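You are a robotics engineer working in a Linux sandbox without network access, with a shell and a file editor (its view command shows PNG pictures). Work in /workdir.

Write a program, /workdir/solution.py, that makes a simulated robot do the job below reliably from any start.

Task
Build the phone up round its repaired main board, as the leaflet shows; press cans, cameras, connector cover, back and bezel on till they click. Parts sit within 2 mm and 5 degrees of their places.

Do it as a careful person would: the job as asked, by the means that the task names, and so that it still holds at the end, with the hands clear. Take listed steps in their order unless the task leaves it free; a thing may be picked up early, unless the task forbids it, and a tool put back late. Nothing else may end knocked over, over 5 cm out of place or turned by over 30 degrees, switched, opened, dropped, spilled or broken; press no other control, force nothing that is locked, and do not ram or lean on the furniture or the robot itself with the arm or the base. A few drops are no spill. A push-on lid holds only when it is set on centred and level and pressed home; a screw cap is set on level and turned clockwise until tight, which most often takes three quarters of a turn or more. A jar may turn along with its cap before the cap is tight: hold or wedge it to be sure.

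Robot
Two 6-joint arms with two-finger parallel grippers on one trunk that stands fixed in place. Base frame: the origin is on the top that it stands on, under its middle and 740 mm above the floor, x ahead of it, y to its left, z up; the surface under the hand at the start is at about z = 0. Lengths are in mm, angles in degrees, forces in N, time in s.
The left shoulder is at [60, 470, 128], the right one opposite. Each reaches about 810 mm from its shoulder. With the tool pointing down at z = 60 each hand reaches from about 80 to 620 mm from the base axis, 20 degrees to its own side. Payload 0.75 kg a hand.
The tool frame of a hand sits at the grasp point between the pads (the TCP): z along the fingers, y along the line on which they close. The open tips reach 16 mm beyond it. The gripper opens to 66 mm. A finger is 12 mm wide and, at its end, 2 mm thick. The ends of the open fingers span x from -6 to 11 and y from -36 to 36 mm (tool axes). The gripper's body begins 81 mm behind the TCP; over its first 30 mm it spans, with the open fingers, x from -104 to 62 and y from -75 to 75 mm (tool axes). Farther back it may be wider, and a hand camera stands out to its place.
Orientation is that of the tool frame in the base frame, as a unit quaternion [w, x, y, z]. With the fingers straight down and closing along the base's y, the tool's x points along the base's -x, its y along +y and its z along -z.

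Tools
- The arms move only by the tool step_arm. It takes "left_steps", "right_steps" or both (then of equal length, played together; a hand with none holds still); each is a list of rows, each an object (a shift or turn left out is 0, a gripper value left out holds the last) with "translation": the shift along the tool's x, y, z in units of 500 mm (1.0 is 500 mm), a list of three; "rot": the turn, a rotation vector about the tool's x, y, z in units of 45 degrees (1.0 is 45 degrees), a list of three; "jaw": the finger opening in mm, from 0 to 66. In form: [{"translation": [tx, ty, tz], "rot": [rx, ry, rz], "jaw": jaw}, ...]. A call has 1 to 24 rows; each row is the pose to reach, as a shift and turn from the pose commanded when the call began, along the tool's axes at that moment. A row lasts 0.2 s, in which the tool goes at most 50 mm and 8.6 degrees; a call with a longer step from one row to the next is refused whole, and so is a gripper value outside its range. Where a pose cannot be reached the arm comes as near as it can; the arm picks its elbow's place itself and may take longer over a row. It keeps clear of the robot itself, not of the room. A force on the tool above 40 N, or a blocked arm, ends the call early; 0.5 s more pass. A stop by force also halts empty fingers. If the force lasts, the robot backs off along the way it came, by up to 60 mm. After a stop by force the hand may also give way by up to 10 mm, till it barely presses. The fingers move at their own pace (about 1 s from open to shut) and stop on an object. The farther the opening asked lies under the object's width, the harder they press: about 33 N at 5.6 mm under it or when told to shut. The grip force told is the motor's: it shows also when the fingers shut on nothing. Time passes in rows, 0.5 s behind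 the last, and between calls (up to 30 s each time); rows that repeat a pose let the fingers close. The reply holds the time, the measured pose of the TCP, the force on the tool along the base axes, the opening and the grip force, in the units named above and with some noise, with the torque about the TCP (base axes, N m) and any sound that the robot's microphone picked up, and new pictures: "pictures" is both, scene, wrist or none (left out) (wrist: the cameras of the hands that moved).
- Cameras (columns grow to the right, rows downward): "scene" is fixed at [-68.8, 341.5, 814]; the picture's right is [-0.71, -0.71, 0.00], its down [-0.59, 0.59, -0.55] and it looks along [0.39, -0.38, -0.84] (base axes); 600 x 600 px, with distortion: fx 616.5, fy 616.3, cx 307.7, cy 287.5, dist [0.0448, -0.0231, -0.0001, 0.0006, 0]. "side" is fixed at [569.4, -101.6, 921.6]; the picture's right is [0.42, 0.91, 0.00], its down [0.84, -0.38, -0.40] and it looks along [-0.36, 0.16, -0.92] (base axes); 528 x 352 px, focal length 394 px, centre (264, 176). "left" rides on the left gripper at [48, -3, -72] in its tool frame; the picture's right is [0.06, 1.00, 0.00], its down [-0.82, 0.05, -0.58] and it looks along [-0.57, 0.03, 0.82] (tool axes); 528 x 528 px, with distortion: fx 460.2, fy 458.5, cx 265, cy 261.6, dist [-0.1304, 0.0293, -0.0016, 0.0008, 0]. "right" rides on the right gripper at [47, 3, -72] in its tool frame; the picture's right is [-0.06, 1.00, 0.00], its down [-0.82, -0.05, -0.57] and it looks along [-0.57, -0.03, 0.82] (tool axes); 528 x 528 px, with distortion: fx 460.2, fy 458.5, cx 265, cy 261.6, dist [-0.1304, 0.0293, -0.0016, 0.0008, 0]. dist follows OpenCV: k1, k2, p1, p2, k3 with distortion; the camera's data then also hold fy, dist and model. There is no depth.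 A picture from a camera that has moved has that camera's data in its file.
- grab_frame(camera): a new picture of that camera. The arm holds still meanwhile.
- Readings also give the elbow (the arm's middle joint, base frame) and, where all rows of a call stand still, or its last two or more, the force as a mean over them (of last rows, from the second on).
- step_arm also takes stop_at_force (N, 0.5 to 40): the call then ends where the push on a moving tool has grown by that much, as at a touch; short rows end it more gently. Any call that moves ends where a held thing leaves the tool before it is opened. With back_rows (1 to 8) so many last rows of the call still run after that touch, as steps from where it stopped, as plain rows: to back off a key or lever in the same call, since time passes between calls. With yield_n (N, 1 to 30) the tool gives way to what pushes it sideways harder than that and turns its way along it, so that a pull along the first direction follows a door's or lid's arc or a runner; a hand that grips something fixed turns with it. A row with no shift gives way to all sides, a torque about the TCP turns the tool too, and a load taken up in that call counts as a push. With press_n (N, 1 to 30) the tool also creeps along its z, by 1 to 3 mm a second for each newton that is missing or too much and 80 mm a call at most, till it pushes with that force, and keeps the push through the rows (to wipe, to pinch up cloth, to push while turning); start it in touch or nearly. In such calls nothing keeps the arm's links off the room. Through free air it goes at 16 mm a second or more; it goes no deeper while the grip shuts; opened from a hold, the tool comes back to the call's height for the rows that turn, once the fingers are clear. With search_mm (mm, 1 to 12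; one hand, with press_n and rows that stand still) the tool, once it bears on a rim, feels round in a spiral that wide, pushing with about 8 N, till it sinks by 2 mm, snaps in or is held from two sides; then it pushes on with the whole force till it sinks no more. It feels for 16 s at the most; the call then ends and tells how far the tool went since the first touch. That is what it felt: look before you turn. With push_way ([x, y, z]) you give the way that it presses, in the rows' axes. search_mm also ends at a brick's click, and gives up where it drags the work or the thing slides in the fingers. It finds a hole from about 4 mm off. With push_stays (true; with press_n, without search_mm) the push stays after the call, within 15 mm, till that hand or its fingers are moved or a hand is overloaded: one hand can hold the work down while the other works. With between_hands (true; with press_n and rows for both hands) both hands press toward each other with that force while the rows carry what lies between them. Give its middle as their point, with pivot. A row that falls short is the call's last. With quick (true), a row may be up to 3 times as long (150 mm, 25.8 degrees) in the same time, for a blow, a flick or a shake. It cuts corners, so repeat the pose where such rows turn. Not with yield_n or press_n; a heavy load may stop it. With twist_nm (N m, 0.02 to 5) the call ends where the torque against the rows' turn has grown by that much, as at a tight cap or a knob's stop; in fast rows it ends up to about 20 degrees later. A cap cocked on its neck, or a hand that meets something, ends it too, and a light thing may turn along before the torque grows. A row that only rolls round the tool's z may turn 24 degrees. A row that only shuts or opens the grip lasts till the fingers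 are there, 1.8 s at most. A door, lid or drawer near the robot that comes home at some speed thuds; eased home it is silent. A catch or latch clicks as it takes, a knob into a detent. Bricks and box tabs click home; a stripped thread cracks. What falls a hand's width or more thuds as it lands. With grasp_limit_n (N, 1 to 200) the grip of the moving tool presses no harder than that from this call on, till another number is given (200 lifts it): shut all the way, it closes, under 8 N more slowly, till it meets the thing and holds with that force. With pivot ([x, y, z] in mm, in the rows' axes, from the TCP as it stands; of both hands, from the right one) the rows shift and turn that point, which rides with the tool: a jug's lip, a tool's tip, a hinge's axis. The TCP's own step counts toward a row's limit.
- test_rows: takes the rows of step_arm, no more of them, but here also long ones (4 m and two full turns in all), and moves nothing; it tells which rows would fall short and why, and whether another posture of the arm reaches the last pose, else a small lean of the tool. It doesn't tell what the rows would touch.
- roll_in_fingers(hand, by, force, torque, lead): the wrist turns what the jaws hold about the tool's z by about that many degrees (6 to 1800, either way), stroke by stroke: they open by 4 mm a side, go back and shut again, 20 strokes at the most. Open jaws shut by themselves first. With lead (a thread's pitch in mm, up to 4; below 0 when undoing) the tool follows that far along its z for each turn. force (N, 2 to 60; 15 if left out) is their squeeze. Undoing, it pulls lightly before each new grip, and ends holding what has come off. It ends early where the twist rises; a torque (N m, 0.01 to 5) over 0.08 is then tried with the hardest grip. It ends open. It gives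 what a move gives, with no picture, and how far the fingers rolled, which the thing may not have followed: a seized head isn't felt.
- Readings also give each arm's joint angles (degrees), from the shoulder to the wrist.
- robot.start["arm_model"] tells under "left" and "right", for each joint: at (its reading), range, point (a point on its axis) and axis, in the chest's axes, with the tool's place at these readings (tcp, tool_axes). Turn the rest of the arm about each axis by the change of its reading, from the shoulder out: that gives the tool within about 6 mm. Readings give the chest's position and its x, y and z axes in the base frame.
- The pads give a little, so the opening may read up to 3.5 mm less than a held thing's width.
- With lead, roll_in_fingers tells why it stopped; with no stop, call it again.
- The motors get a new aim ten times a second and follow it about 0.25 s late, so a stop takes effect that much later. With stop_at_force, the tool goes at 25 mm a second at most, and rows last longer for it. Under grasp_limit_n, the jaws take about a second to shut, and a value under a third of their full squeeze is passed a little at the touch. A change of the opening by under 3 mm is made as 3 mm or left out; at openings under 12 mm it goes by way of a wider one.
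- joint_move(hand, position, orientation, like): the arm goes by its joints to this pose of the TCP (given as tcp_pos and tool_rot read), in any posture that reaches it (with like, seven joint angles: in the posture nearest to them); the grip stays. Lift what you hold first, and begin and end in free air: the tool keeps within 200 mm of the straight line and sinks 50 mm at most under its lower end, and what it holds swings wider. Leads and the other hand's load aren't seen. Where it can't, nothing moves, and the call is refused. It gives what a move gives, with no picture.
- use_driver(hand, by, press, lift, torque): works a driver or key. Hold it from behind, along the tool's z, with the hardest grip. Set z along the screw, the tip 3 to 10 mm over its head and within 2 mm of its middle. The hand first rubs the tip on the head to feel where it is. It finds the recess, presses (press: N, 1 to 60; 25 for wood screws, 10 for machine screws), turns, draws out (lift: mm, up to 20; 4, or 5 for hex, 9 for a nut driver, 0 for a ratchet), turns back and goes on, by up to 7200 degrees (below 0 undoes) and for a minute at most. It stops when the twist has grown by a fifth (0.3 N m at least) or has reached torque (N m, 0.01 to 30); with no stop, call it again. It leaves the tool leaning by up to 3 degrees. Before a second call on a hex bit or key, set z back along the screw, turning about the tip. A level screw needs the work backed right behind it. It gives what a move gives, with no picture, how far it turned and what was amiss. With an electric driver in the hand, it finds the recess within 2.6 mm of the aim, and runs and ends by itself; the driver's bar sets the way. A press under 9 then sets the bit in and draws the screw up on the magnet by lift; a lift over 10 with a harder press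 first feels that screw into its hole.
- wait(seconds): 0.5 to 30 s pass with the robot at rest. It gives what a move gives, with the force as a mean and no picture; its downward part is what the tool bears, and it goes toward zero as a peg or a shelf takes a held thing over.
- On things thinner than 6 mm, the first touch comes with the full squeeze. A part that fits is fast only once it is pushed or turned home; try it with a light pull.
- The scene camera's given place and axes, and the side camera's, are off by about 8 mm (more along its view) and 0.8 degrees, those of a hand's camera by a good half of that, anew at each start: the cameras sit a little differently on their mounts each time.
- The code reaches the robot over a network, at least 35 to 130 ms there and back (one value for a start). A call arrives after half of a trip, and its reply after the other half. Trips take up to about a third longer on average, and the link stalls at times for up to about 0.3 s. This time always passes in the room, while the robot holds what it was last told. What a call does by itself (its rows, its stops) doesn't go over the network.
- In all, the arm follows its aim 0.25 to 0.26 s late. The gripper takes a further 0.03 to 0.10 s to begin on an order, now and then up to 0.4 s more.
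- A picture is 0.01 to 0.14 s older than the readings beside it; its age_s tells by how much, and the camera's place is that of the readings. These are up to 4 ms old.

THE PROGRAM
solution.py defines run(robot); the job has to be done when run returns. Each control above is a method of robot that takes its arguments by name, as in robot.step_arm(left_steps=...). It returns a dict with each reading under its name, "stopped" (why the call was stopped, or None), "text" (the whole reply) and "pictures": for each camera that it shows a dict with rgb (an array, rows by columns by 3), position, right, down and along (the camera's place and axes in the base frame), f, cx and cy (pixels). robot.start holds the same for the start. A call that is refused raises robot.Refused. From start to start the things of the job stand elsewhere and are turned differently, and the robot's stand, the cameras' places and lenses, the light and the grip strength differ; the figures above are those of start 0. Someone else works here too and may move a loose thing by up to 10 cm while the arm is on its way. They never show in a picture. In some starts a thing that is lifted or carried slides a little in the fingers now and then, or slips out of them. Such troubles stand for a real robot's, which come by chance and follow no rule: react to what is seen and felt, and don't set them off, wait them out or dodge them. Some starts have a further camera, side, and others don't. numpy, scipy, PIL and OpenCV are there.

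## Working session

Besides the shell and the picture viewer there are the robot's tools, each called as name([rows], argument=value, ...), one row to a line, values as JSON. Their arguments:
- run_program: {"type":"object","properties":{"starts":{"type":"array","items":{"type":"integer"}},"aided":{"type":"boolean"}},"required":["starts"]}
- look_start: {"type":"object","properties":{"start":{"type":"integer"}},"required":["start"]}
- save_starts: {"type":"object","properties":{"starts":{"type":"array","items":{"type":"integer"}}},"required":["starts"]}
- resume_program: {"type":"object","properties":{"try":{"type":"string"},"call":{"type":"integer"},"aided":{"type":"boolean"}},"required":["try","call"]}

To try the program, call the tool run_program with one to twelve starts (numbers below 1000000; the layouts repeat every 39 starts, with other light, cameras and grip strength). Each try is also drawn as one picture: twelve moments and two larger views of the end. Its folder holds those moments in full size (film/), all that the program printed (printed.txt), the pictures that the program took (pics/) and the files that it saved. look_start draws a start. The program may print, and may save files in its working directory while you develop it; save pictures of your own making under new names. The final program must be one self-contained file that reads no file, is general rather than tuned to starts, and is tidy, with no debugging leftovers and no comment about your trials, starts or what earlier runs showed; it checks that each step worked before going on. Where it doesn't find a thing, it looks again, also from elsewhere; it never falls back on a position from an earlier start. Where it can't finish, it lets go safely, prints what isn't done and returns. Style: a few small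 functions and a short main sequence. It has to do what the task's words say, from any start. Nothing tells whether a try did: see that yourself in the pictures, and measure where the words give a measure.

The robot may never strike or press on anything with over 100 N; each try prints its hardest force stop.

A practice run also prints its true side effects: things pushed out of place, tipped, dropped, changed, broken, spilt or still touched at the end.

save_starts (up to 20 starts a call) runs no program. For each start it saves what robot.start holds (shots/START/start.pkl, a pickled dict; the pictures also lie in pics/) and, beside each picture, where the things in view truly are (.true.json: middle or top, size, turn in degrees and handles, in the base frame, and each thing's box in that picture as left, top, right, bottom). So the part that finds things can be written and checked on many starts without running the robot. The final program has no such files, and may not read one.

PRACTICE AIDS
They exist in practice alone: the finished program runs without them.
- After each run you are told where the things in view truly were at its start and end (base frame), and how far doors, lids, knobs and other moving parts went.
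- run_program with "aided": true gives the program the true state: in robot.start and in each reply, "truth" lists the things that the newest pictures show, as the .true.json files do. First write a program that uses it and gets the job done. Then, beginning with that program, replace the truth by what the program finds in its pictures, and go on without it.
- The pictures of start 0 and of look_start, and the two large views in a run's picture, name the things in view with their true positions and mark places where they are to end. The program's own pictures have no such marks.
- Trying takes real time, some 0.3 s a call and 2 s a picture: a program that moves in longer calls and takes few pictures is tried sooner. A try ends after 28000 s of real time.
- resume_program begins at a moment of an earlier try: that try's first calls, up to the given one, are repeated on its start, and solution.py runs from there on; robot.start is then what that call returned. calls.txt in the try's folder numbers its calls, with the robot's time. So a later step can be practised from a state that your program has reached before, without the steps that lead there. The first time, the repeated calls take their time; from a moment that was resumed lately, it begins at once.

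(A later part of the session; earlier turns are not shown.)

run_program(starts=[79,80,81,82,83,84,85,86,87,89,91,92])

```text
start 79: the program ran to its end; ended at 1382 s after 891 calls; force stops 0; side effects: none; picture: runs/054_start79/film.png
truly, at the start (base frame, mm): repaired main board middle [245.0, 223.0, 16.0], turned -103.0 degrees; phone earpiece middle [344.0, 116.0, 15.0], turned -103.0 degrees; loudspeaker box middle [416.0, 190.0, 16.0], turned -103.0 degrees; small charging board middle [401.0, 121.0, 15.0], turned -103.0 degrees; flat phone battery middle [242.0, -165.0, 15.0], turned -102.0 degrees; charging coil plate middle [320.0, -182.0, 13.0], turned -102.0 degrees; sim card carrier middle [406.0, -188.0, 15.0], turned -102.0 degrees; large shield can middle [310.0, 218.0, 14.0], turned -103.0 degrees; small shield can middle [300.0, 174.0, 14.0], turned -103.0 degrees; connector cover middle [290.0, 128.0, 14.0], turned -103.0 degrees; large camera middle [364.0, 206.0, 15.0], turned -103.0 degrees; small camera middle [354.0, 163.0, 15.0], turned -103.0 degrees; teal phone back middle [271.0, -269.0, 14.0], turned -102.0 degrees; camera bezel middle [396.0, -259.0, 14.0], turned -102.0 degrees; open phone frame middle [308.0, 0.0, 27.0], turned -90.0 degrees; wide parts board middle [310.0, -231.0, 7.0], turned -102.0 degrees
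truly, at the end (base frame, mm): repaired main board middle [348.0, 0.0, 28.0], turned -90.0 degrees; loudspeaker box middle [247.0, 18.0, 28.0], turned -90.0 degrees; small charging board middle [246.0, -12.0, 27.0], turned -90.0 degrees; flat phone battery middle [301.0, 0.0, 27.0], turned -90.0 degrees; charging coil plate middle [301.0, 0.0, 30.0], turned -90.0 degrees; sim card carrier middle [265.0, -20.0, 27.0], turned -90.0 degrees; large shield can middle [353.0, -1.0, 27.0], turned -90.0 degrees; teal phone back middle [308.0, 0.0, 32.0], turned -90.0 degrees; camera bezel middle [350.0, 19.0, 34.0], turned -90.0 degrees; black spacer middle [293.0, -477.0, 10.0], turned -90.0 degrees; small heat pad middle [225.0, -503.0, 10.0], turned -90.0 degrees; thumb nut middle [341.0, -477.0, 12.0], turned -90.0 degrees; black spacer middle [293.0, -522.0, 10.0], turned -90.0 degrees; wide parts board middle [310.0, -231.0, 7.0], turned -102.0 degrees; thumb nut middle [341.0, -522.0, 12.0], turned -90.0 degrees; clamp parts board middle [323.0, -545.0, 7.0], turned -90.0 degrees
The phone is built up.

start 80: the program ran to its end; ended at 1367 s after 899 calls; force stops 0; side effects: none; picture: runs/054_start80/film.png
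truly, at the start (base frame, mm): repaired main board middle [119.0, 145.0, 16.0], turned -68.0 degrees; phone earpiece middle [262.0, 113.0, 15.0], turned -68.0 degrees; coin motor middle [149.0, 71.0, 15.0], turned -68.0 degrees; loudspeaker box middle [280.0, 215.0, 16.0], turned -68.0 degrees; small charging board middle [306.0, 150.0, 15.0], turned -68.0 degrees; flat phone battery middle [258.0, -213.0, 15.0], turned -105.0 degrees; charging coil plate middle [335.0, -234.0, 13.0], turned -105.0 degrees; sim card carrier middle [420.0, -245.0, 15.0], turned -105.0 degrees; large shield can middle [176.0, 179.0, 14.0], turned -68.0 degrees; small shield can middle [193.0, 137.0, 14.0], turned -68.0 degrees; connector cover middle [211.0, 93.0, 14.0], turned -68.0 degrees; large camera middle [227.0, 199.0, 15.0], turned -68.0 degrees; small camera middle [244.0, 158.0, 15.0], turned -68.0 degrees; teal phone back middle [281.0, -318.0, 14.0], turned -105.0 degrees; camera bezel middle [406.0, -315.0, 14.0], turned -105.0 degrees; open phone frame middle [308.0, -50.0, 27.0], turned -90.0 degrees
truly, at the end (base frame, mm): repaired main board middle [348.0, -51.0, 28.0], turned -90.0 degrees; coin motor middle [265.0, -34.0, 27.0], turned -90.0 degrees; loudspeaker box middle [246.0, -33.0, 28.0], turned -90.0 degrees; small charging board middle [246.0, -62.0, 27.0], turned -89.0 degrees; flat phone battery middle [301.0, -51.0, 27.0], turned -89.0 degrees; charging coil plate middle [301.0, -51.0, 30.0], turned -89.0 degrees; large shield can middle [353.0, -52.0, 27.0], turned -90.0 degrees; small shield can middle [344.0, -71.0, 27.0], turned -90.0 degrees; connector cover middle [335.0, -52.0, 27.0], turned -90.0 degrees; large camera middle [357.0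, -32.0, 28.0], turned -90.0 degrees; teal phone back middle [308.0, -50.0, 32.0], turned -90.0 degrees; camera bezel middle [349.0, -32.0, 34.0], turned -87.0 degrees; wide parts board middle [322.0, -282.0, 7.0], turned -105.0 degrees; black spacer middle [293.0, -527.0, 10.0], turned -90.0 degrees; thumb nut middle [341.0, -527.0, 12.0], turned -90.0 degrees; small heat pad middle [225.0, -553.0, 10.0], turned -90.0 degrees
charging board: the charging board is not where it should be
confirm charging board True [246. -64.  25.] -> [246.6 -64.4  25.4] tilt 0 t=857
The phone is built up.

start 81: the program ran to its end; ended at 1336 s after 873 calls; force stops 0; side effects: none; picture: runs/054_start81/film.png
truly, at the start (base frame, mm): repaired main board middle [154.0, 217.0, 16.0], turned -116.0 degrees; phone earpiece middle [225.0, 89.0, 15.0], turned -116.0 degrees; coin motor middle [119.0, 145.0, 15.0], turned -116.0 degrees; loudspeaker box middle [313.0, 144.0, 16.0], turned -116.0 degrees; small charging board middle [282.0, 81.0, 15.0], turned -116.0 degrees; flat phone battery middle [246.0, -191.0, 15.0], turned -106.0 degrees; charging coil plate middle [322.0, -214.0, 13.0], turned -106.0 degrees; sim card carrier middle [407.0, -226.0, 15.0], turned -106.0 degrees; large shield can middle [217.0, 197.0, 14.0], turned -116.0 degrees; small shield can middle [197.0, 157.0, 14.0], turned -116.0 degrees; connector cover middle [176.0, 114.0, 14.0], turned -116.0 degrees; large camera middle [266.0, 173.0, 15.0], turned -116.0 degrees; small camera middle [246.0, 132.0, 15.0], turned -116.0 degrees; teal phone back middle [267.0, -296.0, 14.0], turned -106.0 degrees; camera bezel middle [392.0, -296.0, 14.0], turned -106.0 degrees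; open phone frame middle [308.0, -50.0, 27.0], turned -90.0 degrees
truly, at the end (base frame, mm): repaired main board middle [348.0, -51.0, 28.0], turned -90.0 degrees; coin motor middle [265.0, -34.0, 27.0], turned -90.0 degrees; loudspeaker box middle [246.0, -33.0, 28.0], turned -90.0 degrees; small charging board middle [247.0, -62.0, 27.0], turned -90.0 degrees; flat phone battery middle [301.0, -50.0, 27.0], turned -90.0 degrees; charging coil plate middle [301.0, -51.0, 30.0], turned -90.0 degrees; sim card carrier middle [265.0, -70.0, 27.0], turned -90.0 degrees; large shield can middle [353.0, -52.0, 27.0], turned -90.0 degrees; small shield can middle [344.0, -71.0, 27.0], turned -90.0 degrees; connector cover middle [335.0, -52.0, 27.0], turned -89.0 degrees; large camera middle [357.0, -32.0, 28.0], turned -91.0 degrees; teal phone back middle [308.0, -50.0, 32.0], turned -90.0 degrees; camera bezel middle [349.0, -32.0, 34.0], turned -89.0 degrees; wide parts board middle [308.0, -262.0, 7.0], turned -106.0 degrees; black spacer middle [293.0, -527.0, 10.0], turned -90.0 degrees; thumb nut middle [341.0, -527.0, 12.0], turned -90.0 degrees
The phone is built up.

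start 82: the program ran to its end; ended at 1448 s after 951 calls; force stops 0; side effects: none; picture: runs/054_start82/film.png
truly, at the start (base frame, mm): repaired main board middle [163.0, 141.0, 16.0], turned -78.0 degrees; phone earpiece middle [298.0, 85.0, 15.0], turned -78.0 degrees; coin motor middle [180.0, 63.0, 15.0], turned -78.0 degrees; loudspeaker box middle [333.0, 183.0, 16.0], turned -78.0 degrees; small charging board middle [348.0, 114.0, 15.0], turned -78.0 degrees; flat phone battery middle [164.0, -175.0, 15.0], turned -87.0 degrees; charging coil plate middle [244.0, -171.0, 13.0], turned -87.0 degrees; sim card carrier middle [328.0, -155.0, 15.0], turned -87.0 degrees; large shield can middle [225.0, 164.0, 14.0], turned -78.0 degrees; small shield can middle [234.0, 120.0, 14.0], turned -78.0 degrees; connector cover middle [244.0, 73.0, 14.0], turned -78.0 degrees; large camera middle [278.0, 176.0, 15.0], turned -78.0 degrees; small camera middle [288.0, 132.0, 15.0], turned -78.0 degrees; teal phone back middle [219.0, -267.0, 14.0], turned -87.0 degrees; camera bezel middle [337.0, -227.0, 14.0], turned -87.0 degrees; open phone frame middle [308.0, -50.0, 27.0], turned -90.0 degrees
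truly, at the end (base frame, mm): repaired main board middle [348.0, -51.0, 28.0], turned -90.0 degrees; coin motor middle [265.0, -33.0, 27.0], turned -90.0 degrees; loudspeaker box middle [246.0, -33.0, 28.0], turned -90.0 degrees; small charging board middle [247.0, -63.0, 27.0], turned -89.0 degrees; flat phone battery middle [301.0, -50.0, 27.0], turned -90.0 degrees; charging coil plate middle [301.0, -50.0, 30.0], turned -90.0 degrees; sim card carrier middle [266.0, -70.0, 27.0], turned -90.0 degrees; large shield can middle [353.0, -52.0, 27.0], turned -90.0 degrees; connector cover middle [335.0, -52.0, 27.0], turned -90.0 degrees; teal phone back middle [308.0, -50.0, 32.0], turned -90.0 degrees; camera bezel middle [350.0, -32.0, 34.0], turned -90.0 degrees; black spacer middle [293.0, -527.0, 10.0], turned -90.0 degrees; thumb nut middle [341.0, -527.0, 12.0], turned -90.0 degrees; wide parts board middle [246.0, -221.0, 7.0], turned -87.0 degrees; small heat pad middle [225.0, -553.0, 10.0], turned -90.0 degrees; black spacer middle [293.0, -572.0, 10.0], turned -90.0 degrees
The phone is built up.

start 83: the program ran to its end; ended at 1349 s after 909 calls; force stops 0; side effects: none; picture: runs/054_start83/film.png
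truly, at the start (base frame, mm): repaired main board middle [215.0, 150.0, 16.0], turned -91.0 degrees; phone earpiece middle [334.0, 66.0, 15.0], turned -91.0 degrees; coin motor middle [214.0, 70.0, 15.0], turned -91.0 degrees; loudspeaker box middle [390.0, 153.0, 16.0], turned -91.0 degrees; small charging board middle [390.0, 83.0, 15.0], turned -91.0 degrees; flat phone battery middle [167.0, -189.0, 15.0], turned -81.0 degrees; charging coil plate middle [246.0, -177.0, 13.0], turned -81.0 degrees; sim card carrier middle [328.0, -151.0, 15.0], turned -81.0 degrees; large shield can middle [280.0, 159.0, 14.0], turned -91.0 degrees; small shield can middle [280.0, 114.0, 14.0], turned -91.0 degrees; connector cover middle [279.0, 66.0, 14.0], turned -91.0 degrees; large camera middle [335.0, 159.0, 15.0], turned -91.0 degrees; small camera middle [335.0, 114.0, 15.0], turned -91.0 degrees; teal phone back middle [232.0, -275.0, 14.0], turned -81.0 degrees; camera bezel middle [345.0, -222.0, 14.0], turned -81.0 degrees; open phone frame middle [308.0, -50.0, 27.0], turned -90.0 degrees
truly, at the end (base frame, mm): repaired main board middle [348.0, -50.0, 28.0], turned -90.0 degrees; phone earpiece middle [374.0, -50.0, 27.0], turned -93.0 degrees; coin motor middle [266.0, -33.0, 27.0], turned -90.0 degrees; loudspeaker box middle [247.0, -32.0, 28.0], turned -90.0 degrees; small charging board middle [247.0, -61.0, 27.0], turned -91.0 degrees; flat phone battery middle [301.0, -50.0, 27.0], turned -90.0 degrees; charging coil plate middle [301.0, -50.0, 30.0], turned -91.0 degrees; sim card carrier middle [265.0, -75.0, 27.0], turned -90.0 degrees; large shield can middle [353.0, -51.0, 27.0], turned -90.0 degrees; small shield can middle [344.0, -70.0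, 27.0], turned -89.0 degrees; connector cover middle [335.0, -51.0, 27.0], turned -90.0 degrees; large camera middle [358.0, -31.0, 28.0], turned -90.0 degrees; small camera middle [341.0, -31.0, 28.0], turned -91.0 degrees; teal phone back middle [232.0, -275.0, 14.0], turned -81.0 degrees; camera bezel middle [345.0, -222.0, 14.0], turned -81.0 degrees; black spacer middle [293.0, -527.0, 10.0], turned -90.0 degrees
SIM carrier: the SIM carrier is not where it should be
confirm SIM carrier False [266. -76.  25.] -> [264.9 -70.3  25.5] tilt 0 t=1256
confirm SIM carrier False [265. -68.  31.] -> [264.7 -67.6  29.9] tilt 8 t=1279
confirm SIM carrier False [265. -67.  28.] -> [264.8 -67.1  27.9] tilt 1 t=1285
confirm SIM carrier False [360. -55.  24.] -> [359.1 -54.8  23.7] tilt 18 t=1306
Not done, as the SIM carrier was not found: SIM carrier, back, bezel

start 84: the program ran to its end; ended at 1826 s after 1142 calls; force stops 0; side effects: none; picture: runs/054_start84/film.png
truly, at the start (base frame, mm): repaired main board middle [180.0, 167.0, 16.0], turned -82.0 degrees; phone earpiece middle [310.0, 101.0, 15.0], turned -82.0 degrees; coin motor middle [190.0, 88.0, 15.0], turned -82.0 degrees; loudspeaker box middle [352.0, 195.0, 16.0], turned -82.0 degrees; small charging board middle [362.0, 126.0, 15.0], turned -82.0 degrees; flat phone battery middle [158.0, -258.0, 15.0], turned -72.0 degrees; charging coil plate middle [234.0, -234.0, 13.0], turned -72.0 degrees; sim card carrier middle [312.0, -197.0, 15.0], turned -72.0 degrees; large shield can middle [243.0, 185.0, 14.0], turned -82.0 degrees; small shield can middle [249.0, 141.0, 14.0], turned -82.0 degrees; connector cover middle [255.0, 93.0, 14.0], turned -82.0 degrees; large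 camera middle [297.0, 193.0, 15.0], turned -82.0 degrees; small camera middle [303.0, 148.0, 15.0], turned -82.0 degrees; teal phone back middle [235.0, -334.0, 14.0], turned -72.0 degrees; camera bezel middle [338.0, -264.0, 14.0], turned -72.0 degrees; open phone frame middle [308.0, -50.0, 27.0], turned -90.0 degrees
truly, at the end (base frame, mm): repaired main board middle [348.0, -51.0, 28.0], turned -90.0 degrees; phone earpiece middle [374.0, -51.0, 27.0], turned -91.0 degrees; coin motor middle [265.0, -33.0, 27.0], turned -89.0 degrees; loudspeaker box middle [247.0, -33.0, 28.0], turned -90.0 degrees; small charging board middle [246.0, -63.0, 27.0], turned -91.0 degrees; flat phone battery middle [301.0, -51.0, 27.0], turned -90.0 degrees; charging coil plate middle [300.0, -51.0, 30.0], turned -90.0 degrees; sim card carrier middle [312.0, -197.0, 15.0], turned -72.0 degrees; large shield can middle [353.0, -52.0, 27.0], turned -90.0 degrees; small shield can middle [344.0, -71.0, 27.0], turned -90.0 degrees; connector cover middle [335.0, -52.0, 27.0], turned -89.0 degrees; large camera middle [357.0, -32.0, 28.0], turned -90.0 degrees; small camera middle [340.0, -32.0, 28.0], turned -90.0 degrees; teal phone back middle [235.0, -334.0, 14.0], turned -72.0 degrees; camera bezel middle [338.0, -264.0, 14.0], turned -72.0 degrees; wide parts board middle [250.0, -282.0, 7.0], turned -72.0 degrees
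regrip small can 13.7 [ 1.03 -0.12  0.32]
BAD placed coil plate on battery [-0.03 -0.01  0.38  0.23  0.27 -1.47]
BAD dragged coil plate right [-0.51  2.15  0.47  0.01 -0.04 -4.69]
BAD dragged coil plate right [-0.58  1.89  0.35  0.01 -0.08 -5.78]
BAD dragged coil plate right [-0.37  1.76  0.34  0.04 -0.05 -6.43]
coil plate: the coil plate cannot be gripped where it lies
confirm coil plate True [302. -53.  29.] -> [301.4 -53.2  29.1] tilt 0 t=1361
BAD dragged coil plate right [-0.56  1.65  0.45 -0.02 -0.09 -6.98]
BAD dragged coil plate right [-0.51  1.51  0.43 -0.01 -0.03 -7.32]
BAD dragged coil plate right [-0.92  1.8   0.35  0.09 -0.06 -6.77]
coil plate: the coil plate cannot be gripped where it lies
confirm coil plate True [302. -53.  29.] -> [301.5 -52.6  29.2] tilt 0 t=1525
BAD dragged coil plate right [-0.12  1.34  0.23  0.01 -0.09 -7.03]
BAD dragged coil plate right [-0.32  1.34  0.18  0.02  0.05 -7.26]
BAD dragged coil plate right [-0.24  1.26  0.28  0.01 -0.07 -7.46]
coil plate: the coil plate cannot be gripped where it lies
confirm coil plate True [301. -53.  29.] -> [301.2 -53.3  29.2] tilt 0 t=1695
BAD dragged coil plate right [-0.43  1.16  0.32  0.01 -0.06 -6.62]
BAD dragged coil plate right [-0.47  1.27  0.28  0.04 -0.23 -7.29]
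BAD dragged coil plate right [-0.1   0.95  0.29  0.15 -0.08 -7.74]
Not done, as the coil plate would not go in: coil plate, SIM carrier, back, bezel

start 85: the program ran to its end; ended at 1505 s after 973 calls; force stops 0; side effects: none; picture: runs/054_start85/film.png
truly, at the start (base frame, mm): repaired main board middle [219.0, 160.0, 16.0], turned -95.0 degrees; phone earpiece middle [331.0, 68.0, 15.0], turned -95.0 degrees; coin motor middle [212.0, 80.0, 15.0], turned -95.0 degrees; loudspeaker box middle [393.0, 151.0, 16.0], turned -95.0 degrees; small charging board middle [388.0, 81.0, 15.0], turned -95.0 degrees; flat phone battery middle [216.0, -193.0, 15.0], turned -102.0 degrees; charging coil plate middle [295.0, -209.0, 13.0], turned -102.0 degrees; sim card carrier middle [380.0, -215.0, 15.0], turned -102.0 degrees; large shield can middle [284.0, 165.0, 14.0], turned -95.0 degrees; small shield can middle [281.0, 120.0, 14.0], turned -95.0 degrees; connector cover middle [277.0, 72.0, 14.0], turned -95.0 degrees; large camera middle [339.0, 160.0, 15.0], turned -95.0 degrees; small camera middle [335.0, 115.0, 15.0], turned -95.0 degrees; teal phone back middle [246.0, -296.0, 14.0], turned -102.0 degrees; camera bezel middle [370.0, -287.0, 14.0], turned -102.0 degrees; open phone frame middle [358.0, -50.0, 27.0], turned -90.0 degrees
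truly, at the end (base frame, mm): repaired main board middle [399.0, -50.0, 28.0], turned -90.0 degrees; coin motor middle [315.0, -33.0, 27.0], turned -90.0 degrees; loudspeaker box middle [297.0, -32.0, 28.0], turned -90.0 degrees; small charging board middle [297.0, -61.0, 27.0], turned -90.0 degrees; flat phone battery middle [351.0, -50.0, 27.0], turned -90.0 degrees; charging coil plate middle [352.0, -49.0, 30.0], turned -91.0 degrees; sim card carrier middle [316.0, -69.0, 27.0], turned -91.0 degrees; large shield can middle [404.0, -51.0, 27.0], turned -91.0 degrees; small shield can middle [394.0, -70.0, 27.0], turned -88.0 degrees; connector cover middle [385.0, -51.0, 27.0], turned -89.0 degrees; teal phone back middle [358.0, -50.0, 32.0], turned -90.0 degrees; camera bezel middle [400.0, -31.0, 34.0], turned -89.0 degrees; wide parts board middle [284.0, -258.0, 7.0], turned -102.0 degrees; small heat pad middle [275.0, -553.0, 10.0], turned -90.0 degrees; thumb nut middle [391.0, -572.0, 12.0], turned -90.0 degrees; clamp parts board middle [373.0, -595.0, 7.0], turned -90.0 degrees
The phone is built up.

start 86: the program ran to its end; ended at 1419 s after 943 calls; force stops 0; side effects: none; picture: runs/054_start86/film.png
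truly, at the start (base frame, mm): repaired main board middle [187.0, 149.0, 16.0], turned -68.0 degrees; phone earpiece middle [330.0, 116.0, 15.0], turned -68.0 degrees; coin motor middle [217.0, 75.0, 15.0], turned -68.0 degrees; loudspeaker box middle [348.0, 218.0, 16.0], turned -68.0 degrees; small charging board middle [374.0, 153.0, 15.0], turned -68.0 degrees; flat phone battery middle [194.0, -181.0, 15.0], turned -118.0 degrees; charging coil plate middle [264.0, -219.0, 13.0], turned -118.0 degrees; sim card carrier middle [345.0, -248.0, 15.0], turned -118.0 degrees; large shield can middle [244.0, 182.0, 14.0], turned -68.0 degrees; small shield can middle [261.0, 141.0, 14.0], turned -68.0 degrees; connector cover middle [278.0, 96.0, 14.0], turned -68.0 degrees; large camera middle [295.0, 203.0, 15.0], turned -68.0 degrees; small camera middle [312.0, 161.0, 15.0], turned -68.0 degrees; teal phone back middle [193.0, -288.0, 14.0], turned -118.0 degrees; camera bezel middle [316.0, -314.0, 14.0], turned -118.0 degrees; open phone frame middle [308.0, -50.0, 27.0], turned -90.0 degrees
truly, at the end (base frame, mm): repaired main board middle [348.0, -51.0, 28.0], turned -90.0 degrees; coin motor middle [265.0, -33.0, 27.0], turned -91.0 degrees; loudspeaker box middle [247.0, -32.0, 28.0], turned -90.0 degrees; small charging board middle [247.0, -62.0, 27.0], turned -90.0 degrees; flat phone battery middle [301.0, -50.0, 27.0], turned -89.0 degrees; charging coil plate middle [301.0, -50.0, 30.0], turned -90.0 degrees; sim card carrier middle [265.0, -69.0, 27.0], turned -90.0 degrees; large shield can middle [353.0, -52.0, 27.0], turned -90.0 degrees; connector cover middle [335.0, -52.0, 27.0], turned -90.0 degrees; teal phone back middle [308.0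, -50.0, 32.0], turned -90.0 degrees; camera bezel middle [350.0, -31.0, 34.0], turned -90.0 degrees; wide parts board middle [241.0, -263.0, 7.0], turned -118.0 degrees; black spacer middle [293.0, -527.0, 10.0], turned -90.0 degrees; thumb nut middle [341.0, -527.0, 12.0], turned -90.0 degrees; small heat pad middle [225.0, -553.0, 10.0], turned -90.0 degrees; black spacer middle [293.0, -572.0, 10.0], turned -90.0 degrees
SIM carrier: the SIM carrier is not where it should be
confirm SIM carrier True [265. -73.  26.] -> [263.5 -67.3  25.9] tilt 1 t=1192
The phone is built up.

start 87: the program ran to its end; ended at 1291 s after 855 calls; force stops 0; side effects: none; picture: runs/054_start87/film.png
truly, at the start (base frame, mm): repaired main board middle [178.0, 158.0, 16.0], turned -86.0 degrees; phone earpiece middle [304.0, 84.0, 15.0], turned -86.0 degrees; coin motor middle [184.0, 79.0, 15.0], turned -86.0 degrees; loudspeaker box middle [353.0, 175.0, 16.0], turned -86.0 degrees; small charging board middle [357.0, 106.0, 15.0], turned -86.0 degrees; flat phone battery middle [156.0, -174.0, 15.0], turned -91.0 degrees; charging coil plate middle [236.0, -175.0, 13.0], turned -91.0 degrees; sim card carrier middle [321.0, -164.0, 15.0], turned -91.0 degrees; large shield can middle [243.0, 173.0, 14.0], turned -86.0 degrees; small shield can middle [246.0, 128.0, 14.0], turned -86.0 degrees; connector cover middle [249.0, 80.0, 14.0], turned -86.0 degrees; large camera middle [297.0, 177.0, 15.0], turned -86.0 degrees; small camera middle [301.0, 132.0, 15.0], turned -86.0 degrees; teal phone back middle [205.0, -269.0, 14.0], turned -91.0 degrees; camera bezel middle [325.0, -236.0, 14.0], turned -91.0 degrees; open phone frame middle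 [308.0, -50.0, 27.0], turned -90.0 degrees
truly, at the end (base frame, mm): repaired main board middle [348.0, -51.0, 28.0], turned -90.0 degrees; coin motor middle [265.0, -33.0, 27.0], turned -94.0 degrees; loudspeaker box middle [247.0, -33.0, 28.0], turned -90.0 degrees; small charging board middle [246.0, -62.0, 27.0], turned -90.0 degrees; flat phone battery middle [301.0, -50.0, 27.0], turned -90.0 degrees; charging coil plate middle [302.0, -50.0, 30.0], turned -90.0 degrees; sim card carrier middle [265.0, -70.0, 27.0], turned -90.0 degrees; large shield can middle [353.0, -52.0, 27.0], turned -90.0 degrees; connector cover middle [335.0, -52.0, 27.0], turned -90.0 degrees; teal phone back middle [308.0, -50.0, 32.0], turned -90.0 degrees; camera bezel middle [350.0, -31.0, 34.0], turned -90.0 degrees; black spacer middle [293.0, -527.0, 10.0], turned -90.0 degrees; wide parts board middle [235.0, -225.0, 7.0], turned -91.0 degrees; thumb nut middle [341.0, -527.0, 12.0], turned -90.0 degrees; small heat pad middle [225.0, -553.0, 10.0], turned -90.0 degrees; black spacer middle [293.0, -572.0, 10.0], turned -90.0 degrees
The phone is built up.

start 89: the program ran to its end; ended at 1347 s after 904 calls; force stops 0; side effects: none; picture: runs/054_start89/film.png
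truly, at the start (base frame, mm): repaired main board middle [149.0, 185.0, 16.0], turned -101.0 degrees; phone earpiece middle [252.0, 81.0, 15.0], turned -101.0 degrees; coin motor middle [134.0, 106.0, 15.0], turned -101.0 degrees; loudspeaker box middle [322.0, 157.0, 16.0], turned -101.0 degrees; small charging board middle [309.0, 88.0, 15.0], turned -101.0 degrees; flat phone battery middle [216.0, -198.0, 15.0], turned -78.0 degrees; charging coil plate middle [294.0, -181.0, 13.0], turned -78.0 degrees; sim card carrier middle [374.0, -151.0, 15.0], turned -78.0 degrees; large shield can middle [215.0, 182.0, 14.0], turned -101.0 degrees; small shield can middle [207.0, 138.0, 14.0], turned -101.0 degrees; connector cover middle [198.0, 91.0, 14.0], turned -101.0 degrees; large camera middle [269.0, 172.0, 15.0], turned -101.0 degrees; small camera middle [261.0, 128.0, 15.0], turned -101.0 degrees; teal phone back middle [285.0, -280.0, 14.0], turned -78.0 degrees; camera bezel middle [395.0, -220.0, 14.0], turned -78.0 degrees; open phone frame middle [308.0, -50.0, 27.0], turned -90.0 degrees
truly, at the end (base frame, mm): repaired main board middle [348.0, -51.0, 28.0], turned -90.0 degrees; coin motor middle [265.0, -33.0, 27.0], turned -89.0 degrees; loudspeaker box middle [246.0, -33.0, 28.0], turned -90.0 degrees; small charging board middle [247.0, -62.0, 27.0], turned -90.0 degrees; flat phone battery middle [301.0, -50.0, 27.0], turned -90.0 degrees; charging coil plate middle [301.0, -50.0, 30.0], turned -90.0 degrees; large shield can middle [353.0, -52.0, 27.0], turned -90.0 degrees; small shield can middle [344.0, -71.0, 27.0], turned -90.0 degrees; connector cover middle [335.0, -52.0, 27.0], turned -91.0 degrees; large camera middle [357.0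, -32.0, 28.0], turned -90.0 degrees; teal phone back middle [308.0, -50.0, 32.0], turned -90.0 degrees; camera bezel middle [349.0, -31.0, 34.0], turned -90.0 degrees; black spacer middle [293.0, -527.0, 10.0], turned -90.0 degrees; thumb nut middle [341.0, -527.0, 12.0], turned -90.0 degrees; wide parts board middle [305.0, -230.0, 7.0], turned -78.0 degrees; small heat pad middle [225.0, -553.0, 10.0], turned -90.0 degrees
The phone is built up.

start 91: the program ran to its end; ended at 1403 s after 877 calls; force stops 0; side effects: none; picture: runs/054_start91/film.png
truly, at the start (base frame, mm): repaired main board middle [188.0, 224.0, 16.0], turned -101.0 degrees; phone earpiece middle [290.0, 120.0, 15.0], turned -101.0 degrees; coin motor middle [173.0, 145.0, 15.0], turned -101.0 degrees; loudspeaker box middle [361.0, 196.0, 16.0], turned -101.0 degrees; small charging board middle [348.0, 127.0, 15.0], turned -101.0 degrees; flat phone battery middle [142.0, -173.0, 15.0], turned -86.0 degrees; charging coil plate middle [222.0, -168.0, 13.0], turned -86.0 degrees; sim card carrier middle [306.0, -150.0, 15.0], turned -86.0 degrees; large shield can middle [254.0, 221.0, 14.0], turned -101.0 degrees; small shield can middle [245.0, 177.0, 14.0], turned -101.0 degrees; connector cover middle [236.0, 130.0, 14.0], turned -101.0 degrees; large camera middle [308.0, 211.0, 15.0], turned -101.0 degrees; small camera middle [299.0, 167.0, 15.0], turned -101.0 degrees; teal phone back middle [198.0, -264.0, 14.0], turned -86.0 degrees; camera bezel middle [316.0, -221.0, 14.0], turned -86.0 degrees; open phone frame middle [308.0, -50.0, 27.0], turned -90.0 degrees
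truly, at the end (base frame, mm): repaired main board middle [348.0, -51.0, 28.0], turned -90.0 degrees; coin motor middle [266.0, -34.0, 27.0], turned -90.0 degrees; loudspeaker box middle [246.0, -33.0, 28.0], turned -90.0 degrees; small charging board middle [247.0, -62.0, 27.0], turned -90.0 degrees; flat phone battery middle [301.0, -51.0, 27.0], turned -90.0 degrees; charging coil plate middle [301.0, -51.0, 30.0], turned -90.0 degrees; sim card carrier middle [265.0, -70.0, 27.0], turned -90.0 degrees; large shield can middle [353.0, -52.0, 27.0], turned -90.0 degrees; teal phone back middle [308.0, -50.0, 32.0], turned -90.0 degrees; camera bezel middle [349.0, -31.0, 34.0], turned -90.0 degrees; black spacer middle [293.0, -527.0, 10.0], turned -90.0 degrees; thumb nut middle [341.0, -527.0, 12.0], turned -90.0 degrees; wide parts board middle [225.0, -218.0, 7.0], turned -86.0 degrees; small heat pad middle [225.0, -553.0, 10.0], turned -90.0 degrees; black spacer middle [293.0, -572.0, 10.0], turned -90.0 degrees; thumb nut middle [341.0, -572.0, 12.0], turned -90.0 degrees
The phone is built up.

start 92: the program ran to its end; ended at 1476 s after 954 calls; force stops 0; side effects: none; picture: runs/054_start92/film.png
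truly, at the start (base frame, mm): repaired main board middle [287.0, 202.0, 16.0], turned -91.0 degrees; phone earpiece middle [405.0, 116.0, 15.0], turned -91.0 degrees; coin motor middle [285.0, 122.0, 15.0], turned -91.0 degrees; loudspeaker box middle [462.0, 202.0, 16.0], turned -91.0 degrees; small charging board middle [460.0, 132.0, 15.0], turned -91.0 degrees; flat phone battery middle [230.0, -252.0, 15.0], turned -63.0 degrees; charging coil plate middle [302.0, -216.0, 13.0], turned -63.0 degrees; sim card carrier middle [372.0, -167.0, 15.0], turned -63.0 degrees; large shield can middle [352.0, 210.0, 14.0], turned -91.0 degrees; small shield can middle [351.0, 165.0, 14.0], turned -91.0 degrees; connector cover middle [350.0, 117.0, 14.0], turned -91.0 degrees; large camera middle [407.0, 209.0, 15.0], turned -91.0 degrees; small camera middle [406.0, 164.0, 15.0], turned -91.0 degrees; teal phone back middle [317.0, -314.0, 14.0], turned -63.0 degrees; camera bezel middle [409.0, -230.0, 14.0], turned -63.0 degrees; open phone frame middle [358.0, -50.0, 27.0], turned -90.0 degrees
truly, at the end (base frame, mm): repaired main board middle [399.0, -50.0, 28.0], turned -90.0 degrees; coin motor middle [315.0, -33.0, 27.0], turned -90.0 degrees; loudspeaker box middle [297.0, -33.0, 28.0], turned -90.0 degrees; small charging board middle [296.0, -62.0, 27.0], turned -90.0 degrees; flat phone battery middle [351.0, -50.0, 27.0], turned -90.0 degrees; charging coil plate middle [352.0, -50.0, 30.0], turned -90.0 degrees; sim card carrier middle [316.0, -69.0, 27.0], turned -90.0 degrees; large shield can middle [404.0, -51.0, 27.0], turned -91.0 degrees; small shield can middle [395.0, -70.0, 27.0], turned -90.0 degrees; connector cover middle [385.0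, -51.0, 27.0], turned -90.0 degrees; large camera middle [408.0, -31.0, 28.0], turned -90.0 degrees; teal phone back middle [358.0, -50.0, 32.0], turned -90.0 degrees; camera bezel middle [400.0, -31.0, 34.0], turned -90.0 degrees; wide parts board middle [325.0, -260.0, 7.0], turned -64.0 degrees; black spacer middle [343.0, -527.0, 10.0], turned -90.0 degrees; small heat pad middle [275.0, -553.0, 10.0], turned -90.0 degrees
SIM carrier: stopped in row 6 (right hand): the held thing left the tool
confirm SIM carrier True [ 375. -169.   13.] -> [ 372.8 -169.4   12.8] tilt 0 t=1107
The phone is built up.
```

```bash
cd /workdir && awk '/== push_in/{f=1} f' runs/054_start83/full.txt | cut -c1-170 | head -60; echo ------; awk '/== push_in/{f=1} f' runs/054_start86/full.txt | cut -c1-170 | head -50
```

```text
== push_in t=1191 SIM carrier right
  v158 jig              n 367 share 0.81 [ 0.14  0.2   0.29  0.2  -0.07  0.04] sd [1.   0.99 0.44 0.12] 0.2s g0
  v158 frame            n 704 share 0.62 [-0.08  0.31  0.02 -0.01 -0.01  0.01] sd [0.35 0.27 0.17 0.29] 0.1s g2
  v158 frame            n 704 share 0.63 [-0.09  0.42 -0.02  0.    0.   -0.01] sd [0.69 0.66 0.17 0.58] 0.2s g2
  v158 SIM carrier      n 140 share 0.88 [ 0.55  0.12  0.34 -0.2  -0.22 -0.09] sd [0.82 0.34 0.64 0.86] 0.1s g0
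  v159 jig              n 379 share 0.67 [ 0.05  0.11  0.05  0.05 -0.04 -0.  ] sd [0.18 0.18 0.21 0.08] 0.1s g1
  v159 frame            n 723 share 0.59 [-0.02  0.12  0.01 -0.    0.01 -0.02] sd [0.12 0.18 0.14 0.13] 0.1s g0
  v159 frame            n 723 share 0.61 [-0.02  0.23 -0.02  0.01  0.   -0.08] sd [0.61 0.63 0.14 0.52] 0.2s g0
  settle 7s [-0.66 -1.   -7.07 -0.41  0.14 -0.18] -> [ 0.1  -0.08 -0.21 -0.53  0.36 -0.08]
  v160 jig              n 313 share 0.71 [-0.08  0.03 -0.09 -0.01 -0.    0.01] sd [0.16 0.17 0.18 0.07] 0.1s g2
  v160 frame            n 680 share 0.62 [-0.   -0.03 -0.03  0.01 -0.01  0.  ] sd [0.1  0.15 0.12 0.1 ] 0.1s g2
  v160 frame            n 680 share 0.62 [-0.01 -0.12 -0.02  0.01 -0.   -0.01] sd [0.61 0.62 0.12 0.51] 0.2s g2
  settle 15s [ 0.09  0.1  -4.22 -0.54  0.36 -0.07] -> [ 0.17  0.16  0.4  -0.43  0.21  0.24]
  v161 jig              n 298 share 0.70 [ 0.21  0.04 -0.04 -0.   -0.04 -0.04] sd [0.16 0.17 0.17 0.07] 0.1s g2
  v161 frame            n 669 share 0.62 [ 0.    0.04  0.    0.    0.01 -0.01] sd [0.09 0.15 0.12 0.08] 0.1s g2
  v161 frame            n 669 share 0.62 [ 0.03  0.09 -0.01  0.01  0.   -0.07] sd [0.61 0.62 0.12 0.51] 0.2s g2
  settle 2s [ 0.22  0.    0.38 -0.46  0.21  0.19] -> [ 0.09  0.19  0.27 -0.44  0.21  0.22]
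  v162 jig              n 246 share 0.65 [-0.01  0.02 -0.01 -0.01  0.   -0.02] sd [0.14 0.16 0.15 0.06] 0.1s g2
  v162 frame            n 599 share 0.65 [-0.01  0.   -0.01  0.    0.01 -0.04] sd [0.22 0.24 0.11 0.21] 0.1s g2
  v162 frame            n 604 share 0.65 [-0.    0.   -0.02  0.    0.01 -0.05] sd [0.64 0.65 0.11 0.54] 0.2s g1
  v162 SIM carrier      n  48 share 0.42 [-0.23 -0.06 -0.04  0.01  0.05 -0.08] sd [0.64 0.37 0.42 0.73] 0.1s g2
  v162 SIM carrier      n  52 share 0.45 [-0.23 -0.17 -0.04  0.   -0.11  0.04] sd [0.87 0.71 0.42 0.89] 0.1s g0
SIM carrier: the SIM carrier is not where it should be
== recover t=1231 SIM carrier right
  v163 jig              n 632 share 0.82 [-0.13 -0.06 -0.27 -0.01  0.01  0.  ] sd [0.73 0.7  0.6  0.14] 0.2s g0
  v164 jig              n 487 share 0.87 [ 0.14  0.1  -0.15  0.01 -0.03  0.01] sd [0.28 0.27 0.31 0.09] 0.1s g0
  v164 frame            n1001 share 0.55 [ 0.05 -0.11 -0.02  0.   -0.    0.02] sd [0.71 0.72 0.19 0.71] 0.3s g1
  v164 frame            n1001 share 0.56 [ 0.04 -0.05 -0.03  0.   -0.    0.06] sd [0.93 0.94 0.19 0.87] 0.3s g0
  v165 jig              n 396 share 0.92 [ 0.21  0.21  0.09  0.03 -0.03 -0.05] sd [0.28 0.28 0.23 0.09] 0.1s g0
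  v165 frame            n 815 share 0.57 [-0.01  0.01 -0.03  0.    0.   -0.04] sd [0.15 0.18 0.18 0.18] 0.1s g0
  v165 frame            n 815 share 0.58 [-0.01  0.09 -0.03  0.    0.   -0.13] sd [0.62 0.63 0.18 0.53] 0.2s g0
  v166 jig              n 453 share 0.79 [ 0.15 -0.37 -0.08 -0.06 -0.03  0.02] sd [0.32 0.35 0.21 0.1 ] 0.1s g0
  v166 frame            n 955 share 0.56 [ 0.05 -0.04 -0.    0.   -0.    0.  ] sd [0.13 0.14 0.15 0.13] 0.1s g0
  v166 frame            n 955 share 0.58 [ 0.11 -0.15 -0.    0.   -0.01  0.05] sd [0.61 0.62 0.15 0.52] 0.3s g0
  v167 right mat        n 590 share 0.59 [-0.08  0.11  0.24  0.03  0.03 -0.04] sd [0.48 0.51 0.49 0.12] 0.1s g0
== confirm t=1250 SIM carrier right
  v168 jig              n 336 share 0.88 [-0.18 -0.08 -0.01 -0.    0.02  0.  ] sd [0.39 0.35 0.56 0.09] 0.1s g0
  v168 frame            n 742 share 0.62 [ 0.   -0.05 -0.03  0.01 -0.01 -0.02] sd [0.11 0.11 0.15 0.11] 0.1s g1
  v168 frame            n 742 share 0.62 [ 0.04 -0.14 -0.02  0.   -0.01 -0.09] sd [0.61 0.61 0.15 0.51] 0.2s g0
  v168 SIM carrier      n  69 share 0.67 [-5.54 -1.06  0.07  0.07 -0.38  0.02] sd [1.52 1.52 0.54 5.  ] 0.2s g1
  v168 SIM carrier      n  69 share 0.68 [-5.55 -1.07  0.06  0.06 -0.31 -0.02] sd [1.63 1.63 0.54 5.03] 0.2s g1
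  v169 jig              n 478 share 0.88 [ 0.08  0.15  0.03  0.02 -0.    0.01] sd [0.25 0.25 0.22 0.09] 0.1s g0
  v169 frame            n 805 share 0.59 [ 0.01 -0.03 -0.01  0.01  0.   -0.01] sd [0.1  0.1  0.13 0.1 ] 0.1s g2
  v169 frame            n 805 share 0.59 [ 0.02 -0.06 -0.01  0.   -0.   -0.04] sd [0.61 0.61 0.13 0.51] 0.2s g2
  v169 SIM carrier      n  55 share 0.59 [-0.   -0.02 -0.    0.01  0.03  0.  ] sd [0.17 0.34 0.54 1.08] 0.0s g0
  v169 SIM carrier      n  55 share 0.65 [ 0.3  -0.02  0.04 -0.01 -0.04  0.02] sd [0.62 0.69 0.54 1.19] 0.1s g1
confirm SIM carrier False [266. -76.  25.] -> [264.9 -70.3  25.5] tilt 0 t=1256
  v170 jig              n 402 share 0.84 [ 0.2  -0.32 -0.14 -0.05 -0.04  0.04] sd [0.28 0.26 0.21 0.09] 0.1s g0
  v170 left mat         n 714 share 0.73 [-0.18 -0.09  0.09 -0.    0.02  0.02] sd [0.34 0.31 0.35 0.08] 0.1s g0
  v170 right mat        n 122 share 0.53 [-0.03  0.13  0.04 -0.    0.    0.01] sd [0.28 0.33 0.31 0.09] 0.0s g0
  v170 SIM carrier      n 269 share 0.47 [ 0.66 -0.69  0.31  0.28  4.39  0.18] sd [2.43 2.43 1.43 5.  ] 0.3s g1
  v170 SIM carrier      n 355 share 0.50 [-0.01 -0.01  0.04  0.01  0.28 -0.14] sd [0.61 0.61 0.36 1.25] 0.1s g0
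  v170 SIM carrier      n 253 share 0.38 [-2.64  0.94  0.12 -0.   -0.84 -0.42] sd [1.57 1.57 0.57 5.  ] 0.2s g1
  v170 SIM carrier      n 235 share 0.46 [-0.02  0.    0.    0.01 -0.04  0.06] sd [0.39 0.39 0.14 1.25] 0.0s g2
  v170 SIM carrier      n 258 share 0.47 [ 0.15  0.63  0.12  0.37 -1.   -0.15] sd [1.58 1.58 0.58 5.  ] 0.1s g0
  v170 SIM carrier      n 252 share 0.44 [-0.    0.03  0.01  0.02 -0.07  0.  ] sd [0.4  0.4  0.15 1.25] 0.0s g0
  v170 SIM carrier      n 210 share 0.46 [ 0.08 -0.42 -0.04  0.59 -1.43 -0.87] sd [1.58 1.58 0.58 5.  ] 0.1s g1
  v170 SIM carrier      n 198 share 0.47 [ 0.01 -0.05 -0.    0.   -0.09  0.16] sd [0.4  0.4  0.15 1.25] 0.0s g2
  v170 SIM carrier      n 247 share 0.57 [ 0.49  0.38  0.03 -0.15 -0.21 -0.02] sd [1.63 1.63 0.63 5.  ] 0.1s g0
  v170 SIM carrier      n 262 share 0.55 [ 0.02  0.03  0.   -0.01 -0.02  0.05] sd [0.41 0.41 0.16 1.25] 0.0s g0
------
== push_in t=1129 SIM carrier right
  v157 jig              n 369 share 0.79 [-0.84  1.46  0.3   0.14  0.03 -0.01] sd [0.95 0.9  0.46 0.11] 0.2s g2
  v157 frame            n 730 share 0.61 [ 0.6   0.26  0.11 -0.06  0.03  0.04] sd [0.35 0.26 0.16 0.28] 0.1s g2
  v157 frame            n 748 share 0.63 [ 0.68  0.45  0.   -0.02  0.01 -0.1 ] sd [0.69 0.65 0.16 0.57] 0.2s g1
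  v157 SIM carrier      n 135 share 0.85 [ 0.05  0.14  0.13 -0.21 -0.17  0.07] sd [0.84 0.34 0.62 0.88] 0.1s g0
  v158 jig              n 330 share 0.67 [-0.14  0.07  0.06  0.01 -0.05  0.07] sd [0.19 0.18 0.2  0.08] 0.1s g0
  v158 frame            n 735 share 0.61 [ 0.06 -0.07 -0.02  0.01 -0.   -0.01] sd [0.13 0.17 0.13 0.14] 0.1s g0
  v158 frame            n 735 share 0.62 [ 0.1  -0.12 -0.01  0.01 -0.01 -0.01] sd [0.61 0.62 0.13 0.52] 0.2s g0
  settle 12s [-0.47  0.12 -6.1  -0.29  0.14  0.03] -> [-0.1  -0.23 -0.23 -0.4   0.18 -0.21]
  v159 jig              n 320 share 0.75 [-0.09  0.17  0.12  0.01 -0.02  0.  ] sd [0.16 0.17 0.18 0.07] 0.1s g0
  v159 frame            n 698 share 0.61 [ 0.02 -0.05 -0.01  0.01 -0.01 -0.02] sd [0.11 0.14 0.12 0.11] 0.1s g2
  v159 frame            n 698 share 0.65 [ 0.06 -0.2  -0.    0.01 -0.   -0.09] sd [0.61 0.62 0.12 0.51] 0.2s g2
  settle 6s [ 0.06 -0.05 -4.12 -0.42  0.16 -0.22] -> [ 0.04  0.25 -0.27 -0.64  0.31 -0.19]
  v160 jig              n 300 share 0.73 [-0.13 -0.01 -0.05 -0.03 -0.01 -0.  ] sd [0.15 0.15 0.16 0.07] 0.1s g2
  v160 frame            n 683 share 0.65 [ 0.02 -0.03 -0.02  0.01 -0.   -0.  ] sd [0.1  0.14 0.11 0.09] 0.1s g2
  v160 frame            n 683 share 0.65 [ 0.05 -0.07 -0.01  0.01 -0.   -0.01] sd [0.61 0.62 0.11 0.51] 0.2s g2
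  settle 0s [ 0.2   0.14 -0.01 -0.65  0.32 -0.19] -> [ 0.2   0.14 -0.01 -0.65  0.32 -0.19]
  v161 jig              n 245 share 0.74 [-0.06 -0.12 -0.01  0.02 -0.02 -0.  ] sd [0.14 0.14 0.14 0.06] 0.1s g2
  v161 frame            n 619 share 0.66 [ 0.02  0.11  0.01  0.01  0.   -0.06] sd [0.22 0.23 0.11 0.22] 0.1s g2
  v161 frame            n 619 share 0.66 [ 0.05  0.15 -0.01  0.01  0.   -0.13] sd [0.64 0.64 0.11 0.54] 0.2s g2
  v161 SIM carrier      n  52 share 0.30 [-0.12 -0.11 -0.09  0.    0.07 -0.02] sd [0.64 0.37 0.42 0.74] 0.1s g0
  v161 SIM carrier      n  52 share 0.32 [-0.06 -0.23 -0.06 -0.01 -0.04  0.1 ] sd [0.87 0.71 0.42 0.89] 0.1s g0
SIM carrier: the SIM carrier is not where it should be
== recover t=1163 SIM carrier right
  v162 jig              n 635 share 0.83 [ 0.41 -0.79 -0.28 -0.09 -0.06  0.07] sd [0.74 0.7  0.62 0.14] 0.2s g0
  v163 jig              n 484 share 0.88 [ 0.24  0.04  0.11 -0.   -0.02  0.02] sd [0.28 0.27 0.31 0.09] 0.1s g0
  v163 frame            n1041 share 0.59 [ 0.16 -0.21 -0.02 -0.   -0.    0.04] sd [0.71 0.71 0.18 0.71] 0.2s g0
  v163 frame            n1038 share 0.59 [ 0.17 -0.22 -0.02 -0.   -0.    0.06] sd [0.93 0.93 0.18 0.87] 0.2s g2
  v164 jig              n 398 share 0.93 [ 0.11  0.26  0.07  0.03 -0.01 -0.  ] sd [0.28 0.29 0.23 0.09] 0.1s g0
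  v164 frame            n 869 share 0.59 [-0.05  0.03 -0.02  0.   -0.   -0.02] sd [0.14 0.17 0.17 0.17] 0.1s g0
  v164 frame            n 869 share 0.60 [-0.12  0.07 -0.02  0.   -0.   -0.09] sd [0.62 0.62 0.17 0.53] 0.2s g0
  v165 jig              n 473 share 0.81 [-0.12 -0.28 -0.02 -0.04  0.02  0.03] sd [0.34 0.35 0.22 0.1 ] 0.1s g0
  v165 frame            n 919 share 0.58 [ 0.06  0.01 -0.02 -0.    0.    0.01] sd [0.13 0.13 0.15 0.13] 0.1s g2
  v165 frame            n 925 share 0.60 [ 0.14  0.02 -0.02 -0.   -0.   -0.03] sd [0.61 0.61 0.15 0.52] 0.2s g1
  v166 right mat        n 533 share 0.58 [-0.41  0.08  0.05  0.01  0.06  0.02] sd [0.61 0.4  0.5  0.12] 0.1s g2
== confirm t=1183 SIM carrier right
  v167 jig              n 361 share 0.86 [ 0.11 -0.12  0.12 -0.01  0.   -0.02] sd [0.42 0.38 0.63 0.09] 0.2s g0
  v167 frame            n 760 share 0.63 [ 0.01 -0.02 -0.01  0.01 -0.   -0.03] sd [0.11 0.11 0.15 0.11] 0.1s g0
  v167 frame            n 760 share 0.64 [ 0.06 -0.01 -0.01  0.01 -0.01 -0.21] sd [0.61 0.61 0.15 0.51] 0.2s g0
  v167 SIM carrier      n  70 share 0.70 [-5.58 -0.98  0.07 -0.03 -0.35 -0.26] sd [1.53 1.53 0.56 5.  ] 0.2s g1
  v167 SIM carrier      n  70 share 0.69 [-5.59 -0.99  0.06 -0.03 -0.28 -0.24] sd [1.65 1.65 0.56 5.03] 0.2s g1
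  v168 jig              n 465 share 0.89 [-0.17 -0.05  0.01 -0.01  0.03  0.05] sd [0.25 0.25 0.22 0.09] 0.1s g0
  v168 frame            n 811 share 0.60 [-0.01 -0.   -0.01  0.   -0.   -0.02] sd [0.1  0.1  0.12 0.1 ] 0.1s g2
  v168 frame            n 811 share 0.60 [-0.04  0.   -0.01  0.   -0.   -0.08] sd [0.61 0.61 0.12 0.51] 0.2s g2
  v168 SIM carrier      n  55 share 0.56 [ 0.01 -0.04  0.   -0.08 -0.1   0.25] sd [0.17 0.26 0.55 0.99] 0.0s g0
  v168 SIM carrier      n  55 share 0.56 [-0.15 -0.04 -0.01 -0.07 -0.06  0.23] sd [0.62 0.66 0.55 1.11] 0.1s g0
  v169 jig              n 281 share 0.85 [ 0.13  0.15  0.03  0.02 -0.01  0.01] sd [0.27 0.3  0.2  0.1 ] 0.1s g2
  v169 frame            n 605 share 0.60 [ 0.01 -0.01 -0.01  0.    0.   -0.01] sd [0.1  0.1  0.14 0.1 ] 0.1s g0
  v169 frame            n 608 share 0.61 [ 0.11 -0.01 -0.01  0.   -0.   -0.11] sd [0.61 0.61 0.14 0.51] 0.2s g1
  v169 SIM carrier      n  29 share 0.87 [ 0.02 -0.12  0.25 -0.41  0.17  0.08] sd [0.17 0.14 0.54 0.6 ] 0.0s g0
```

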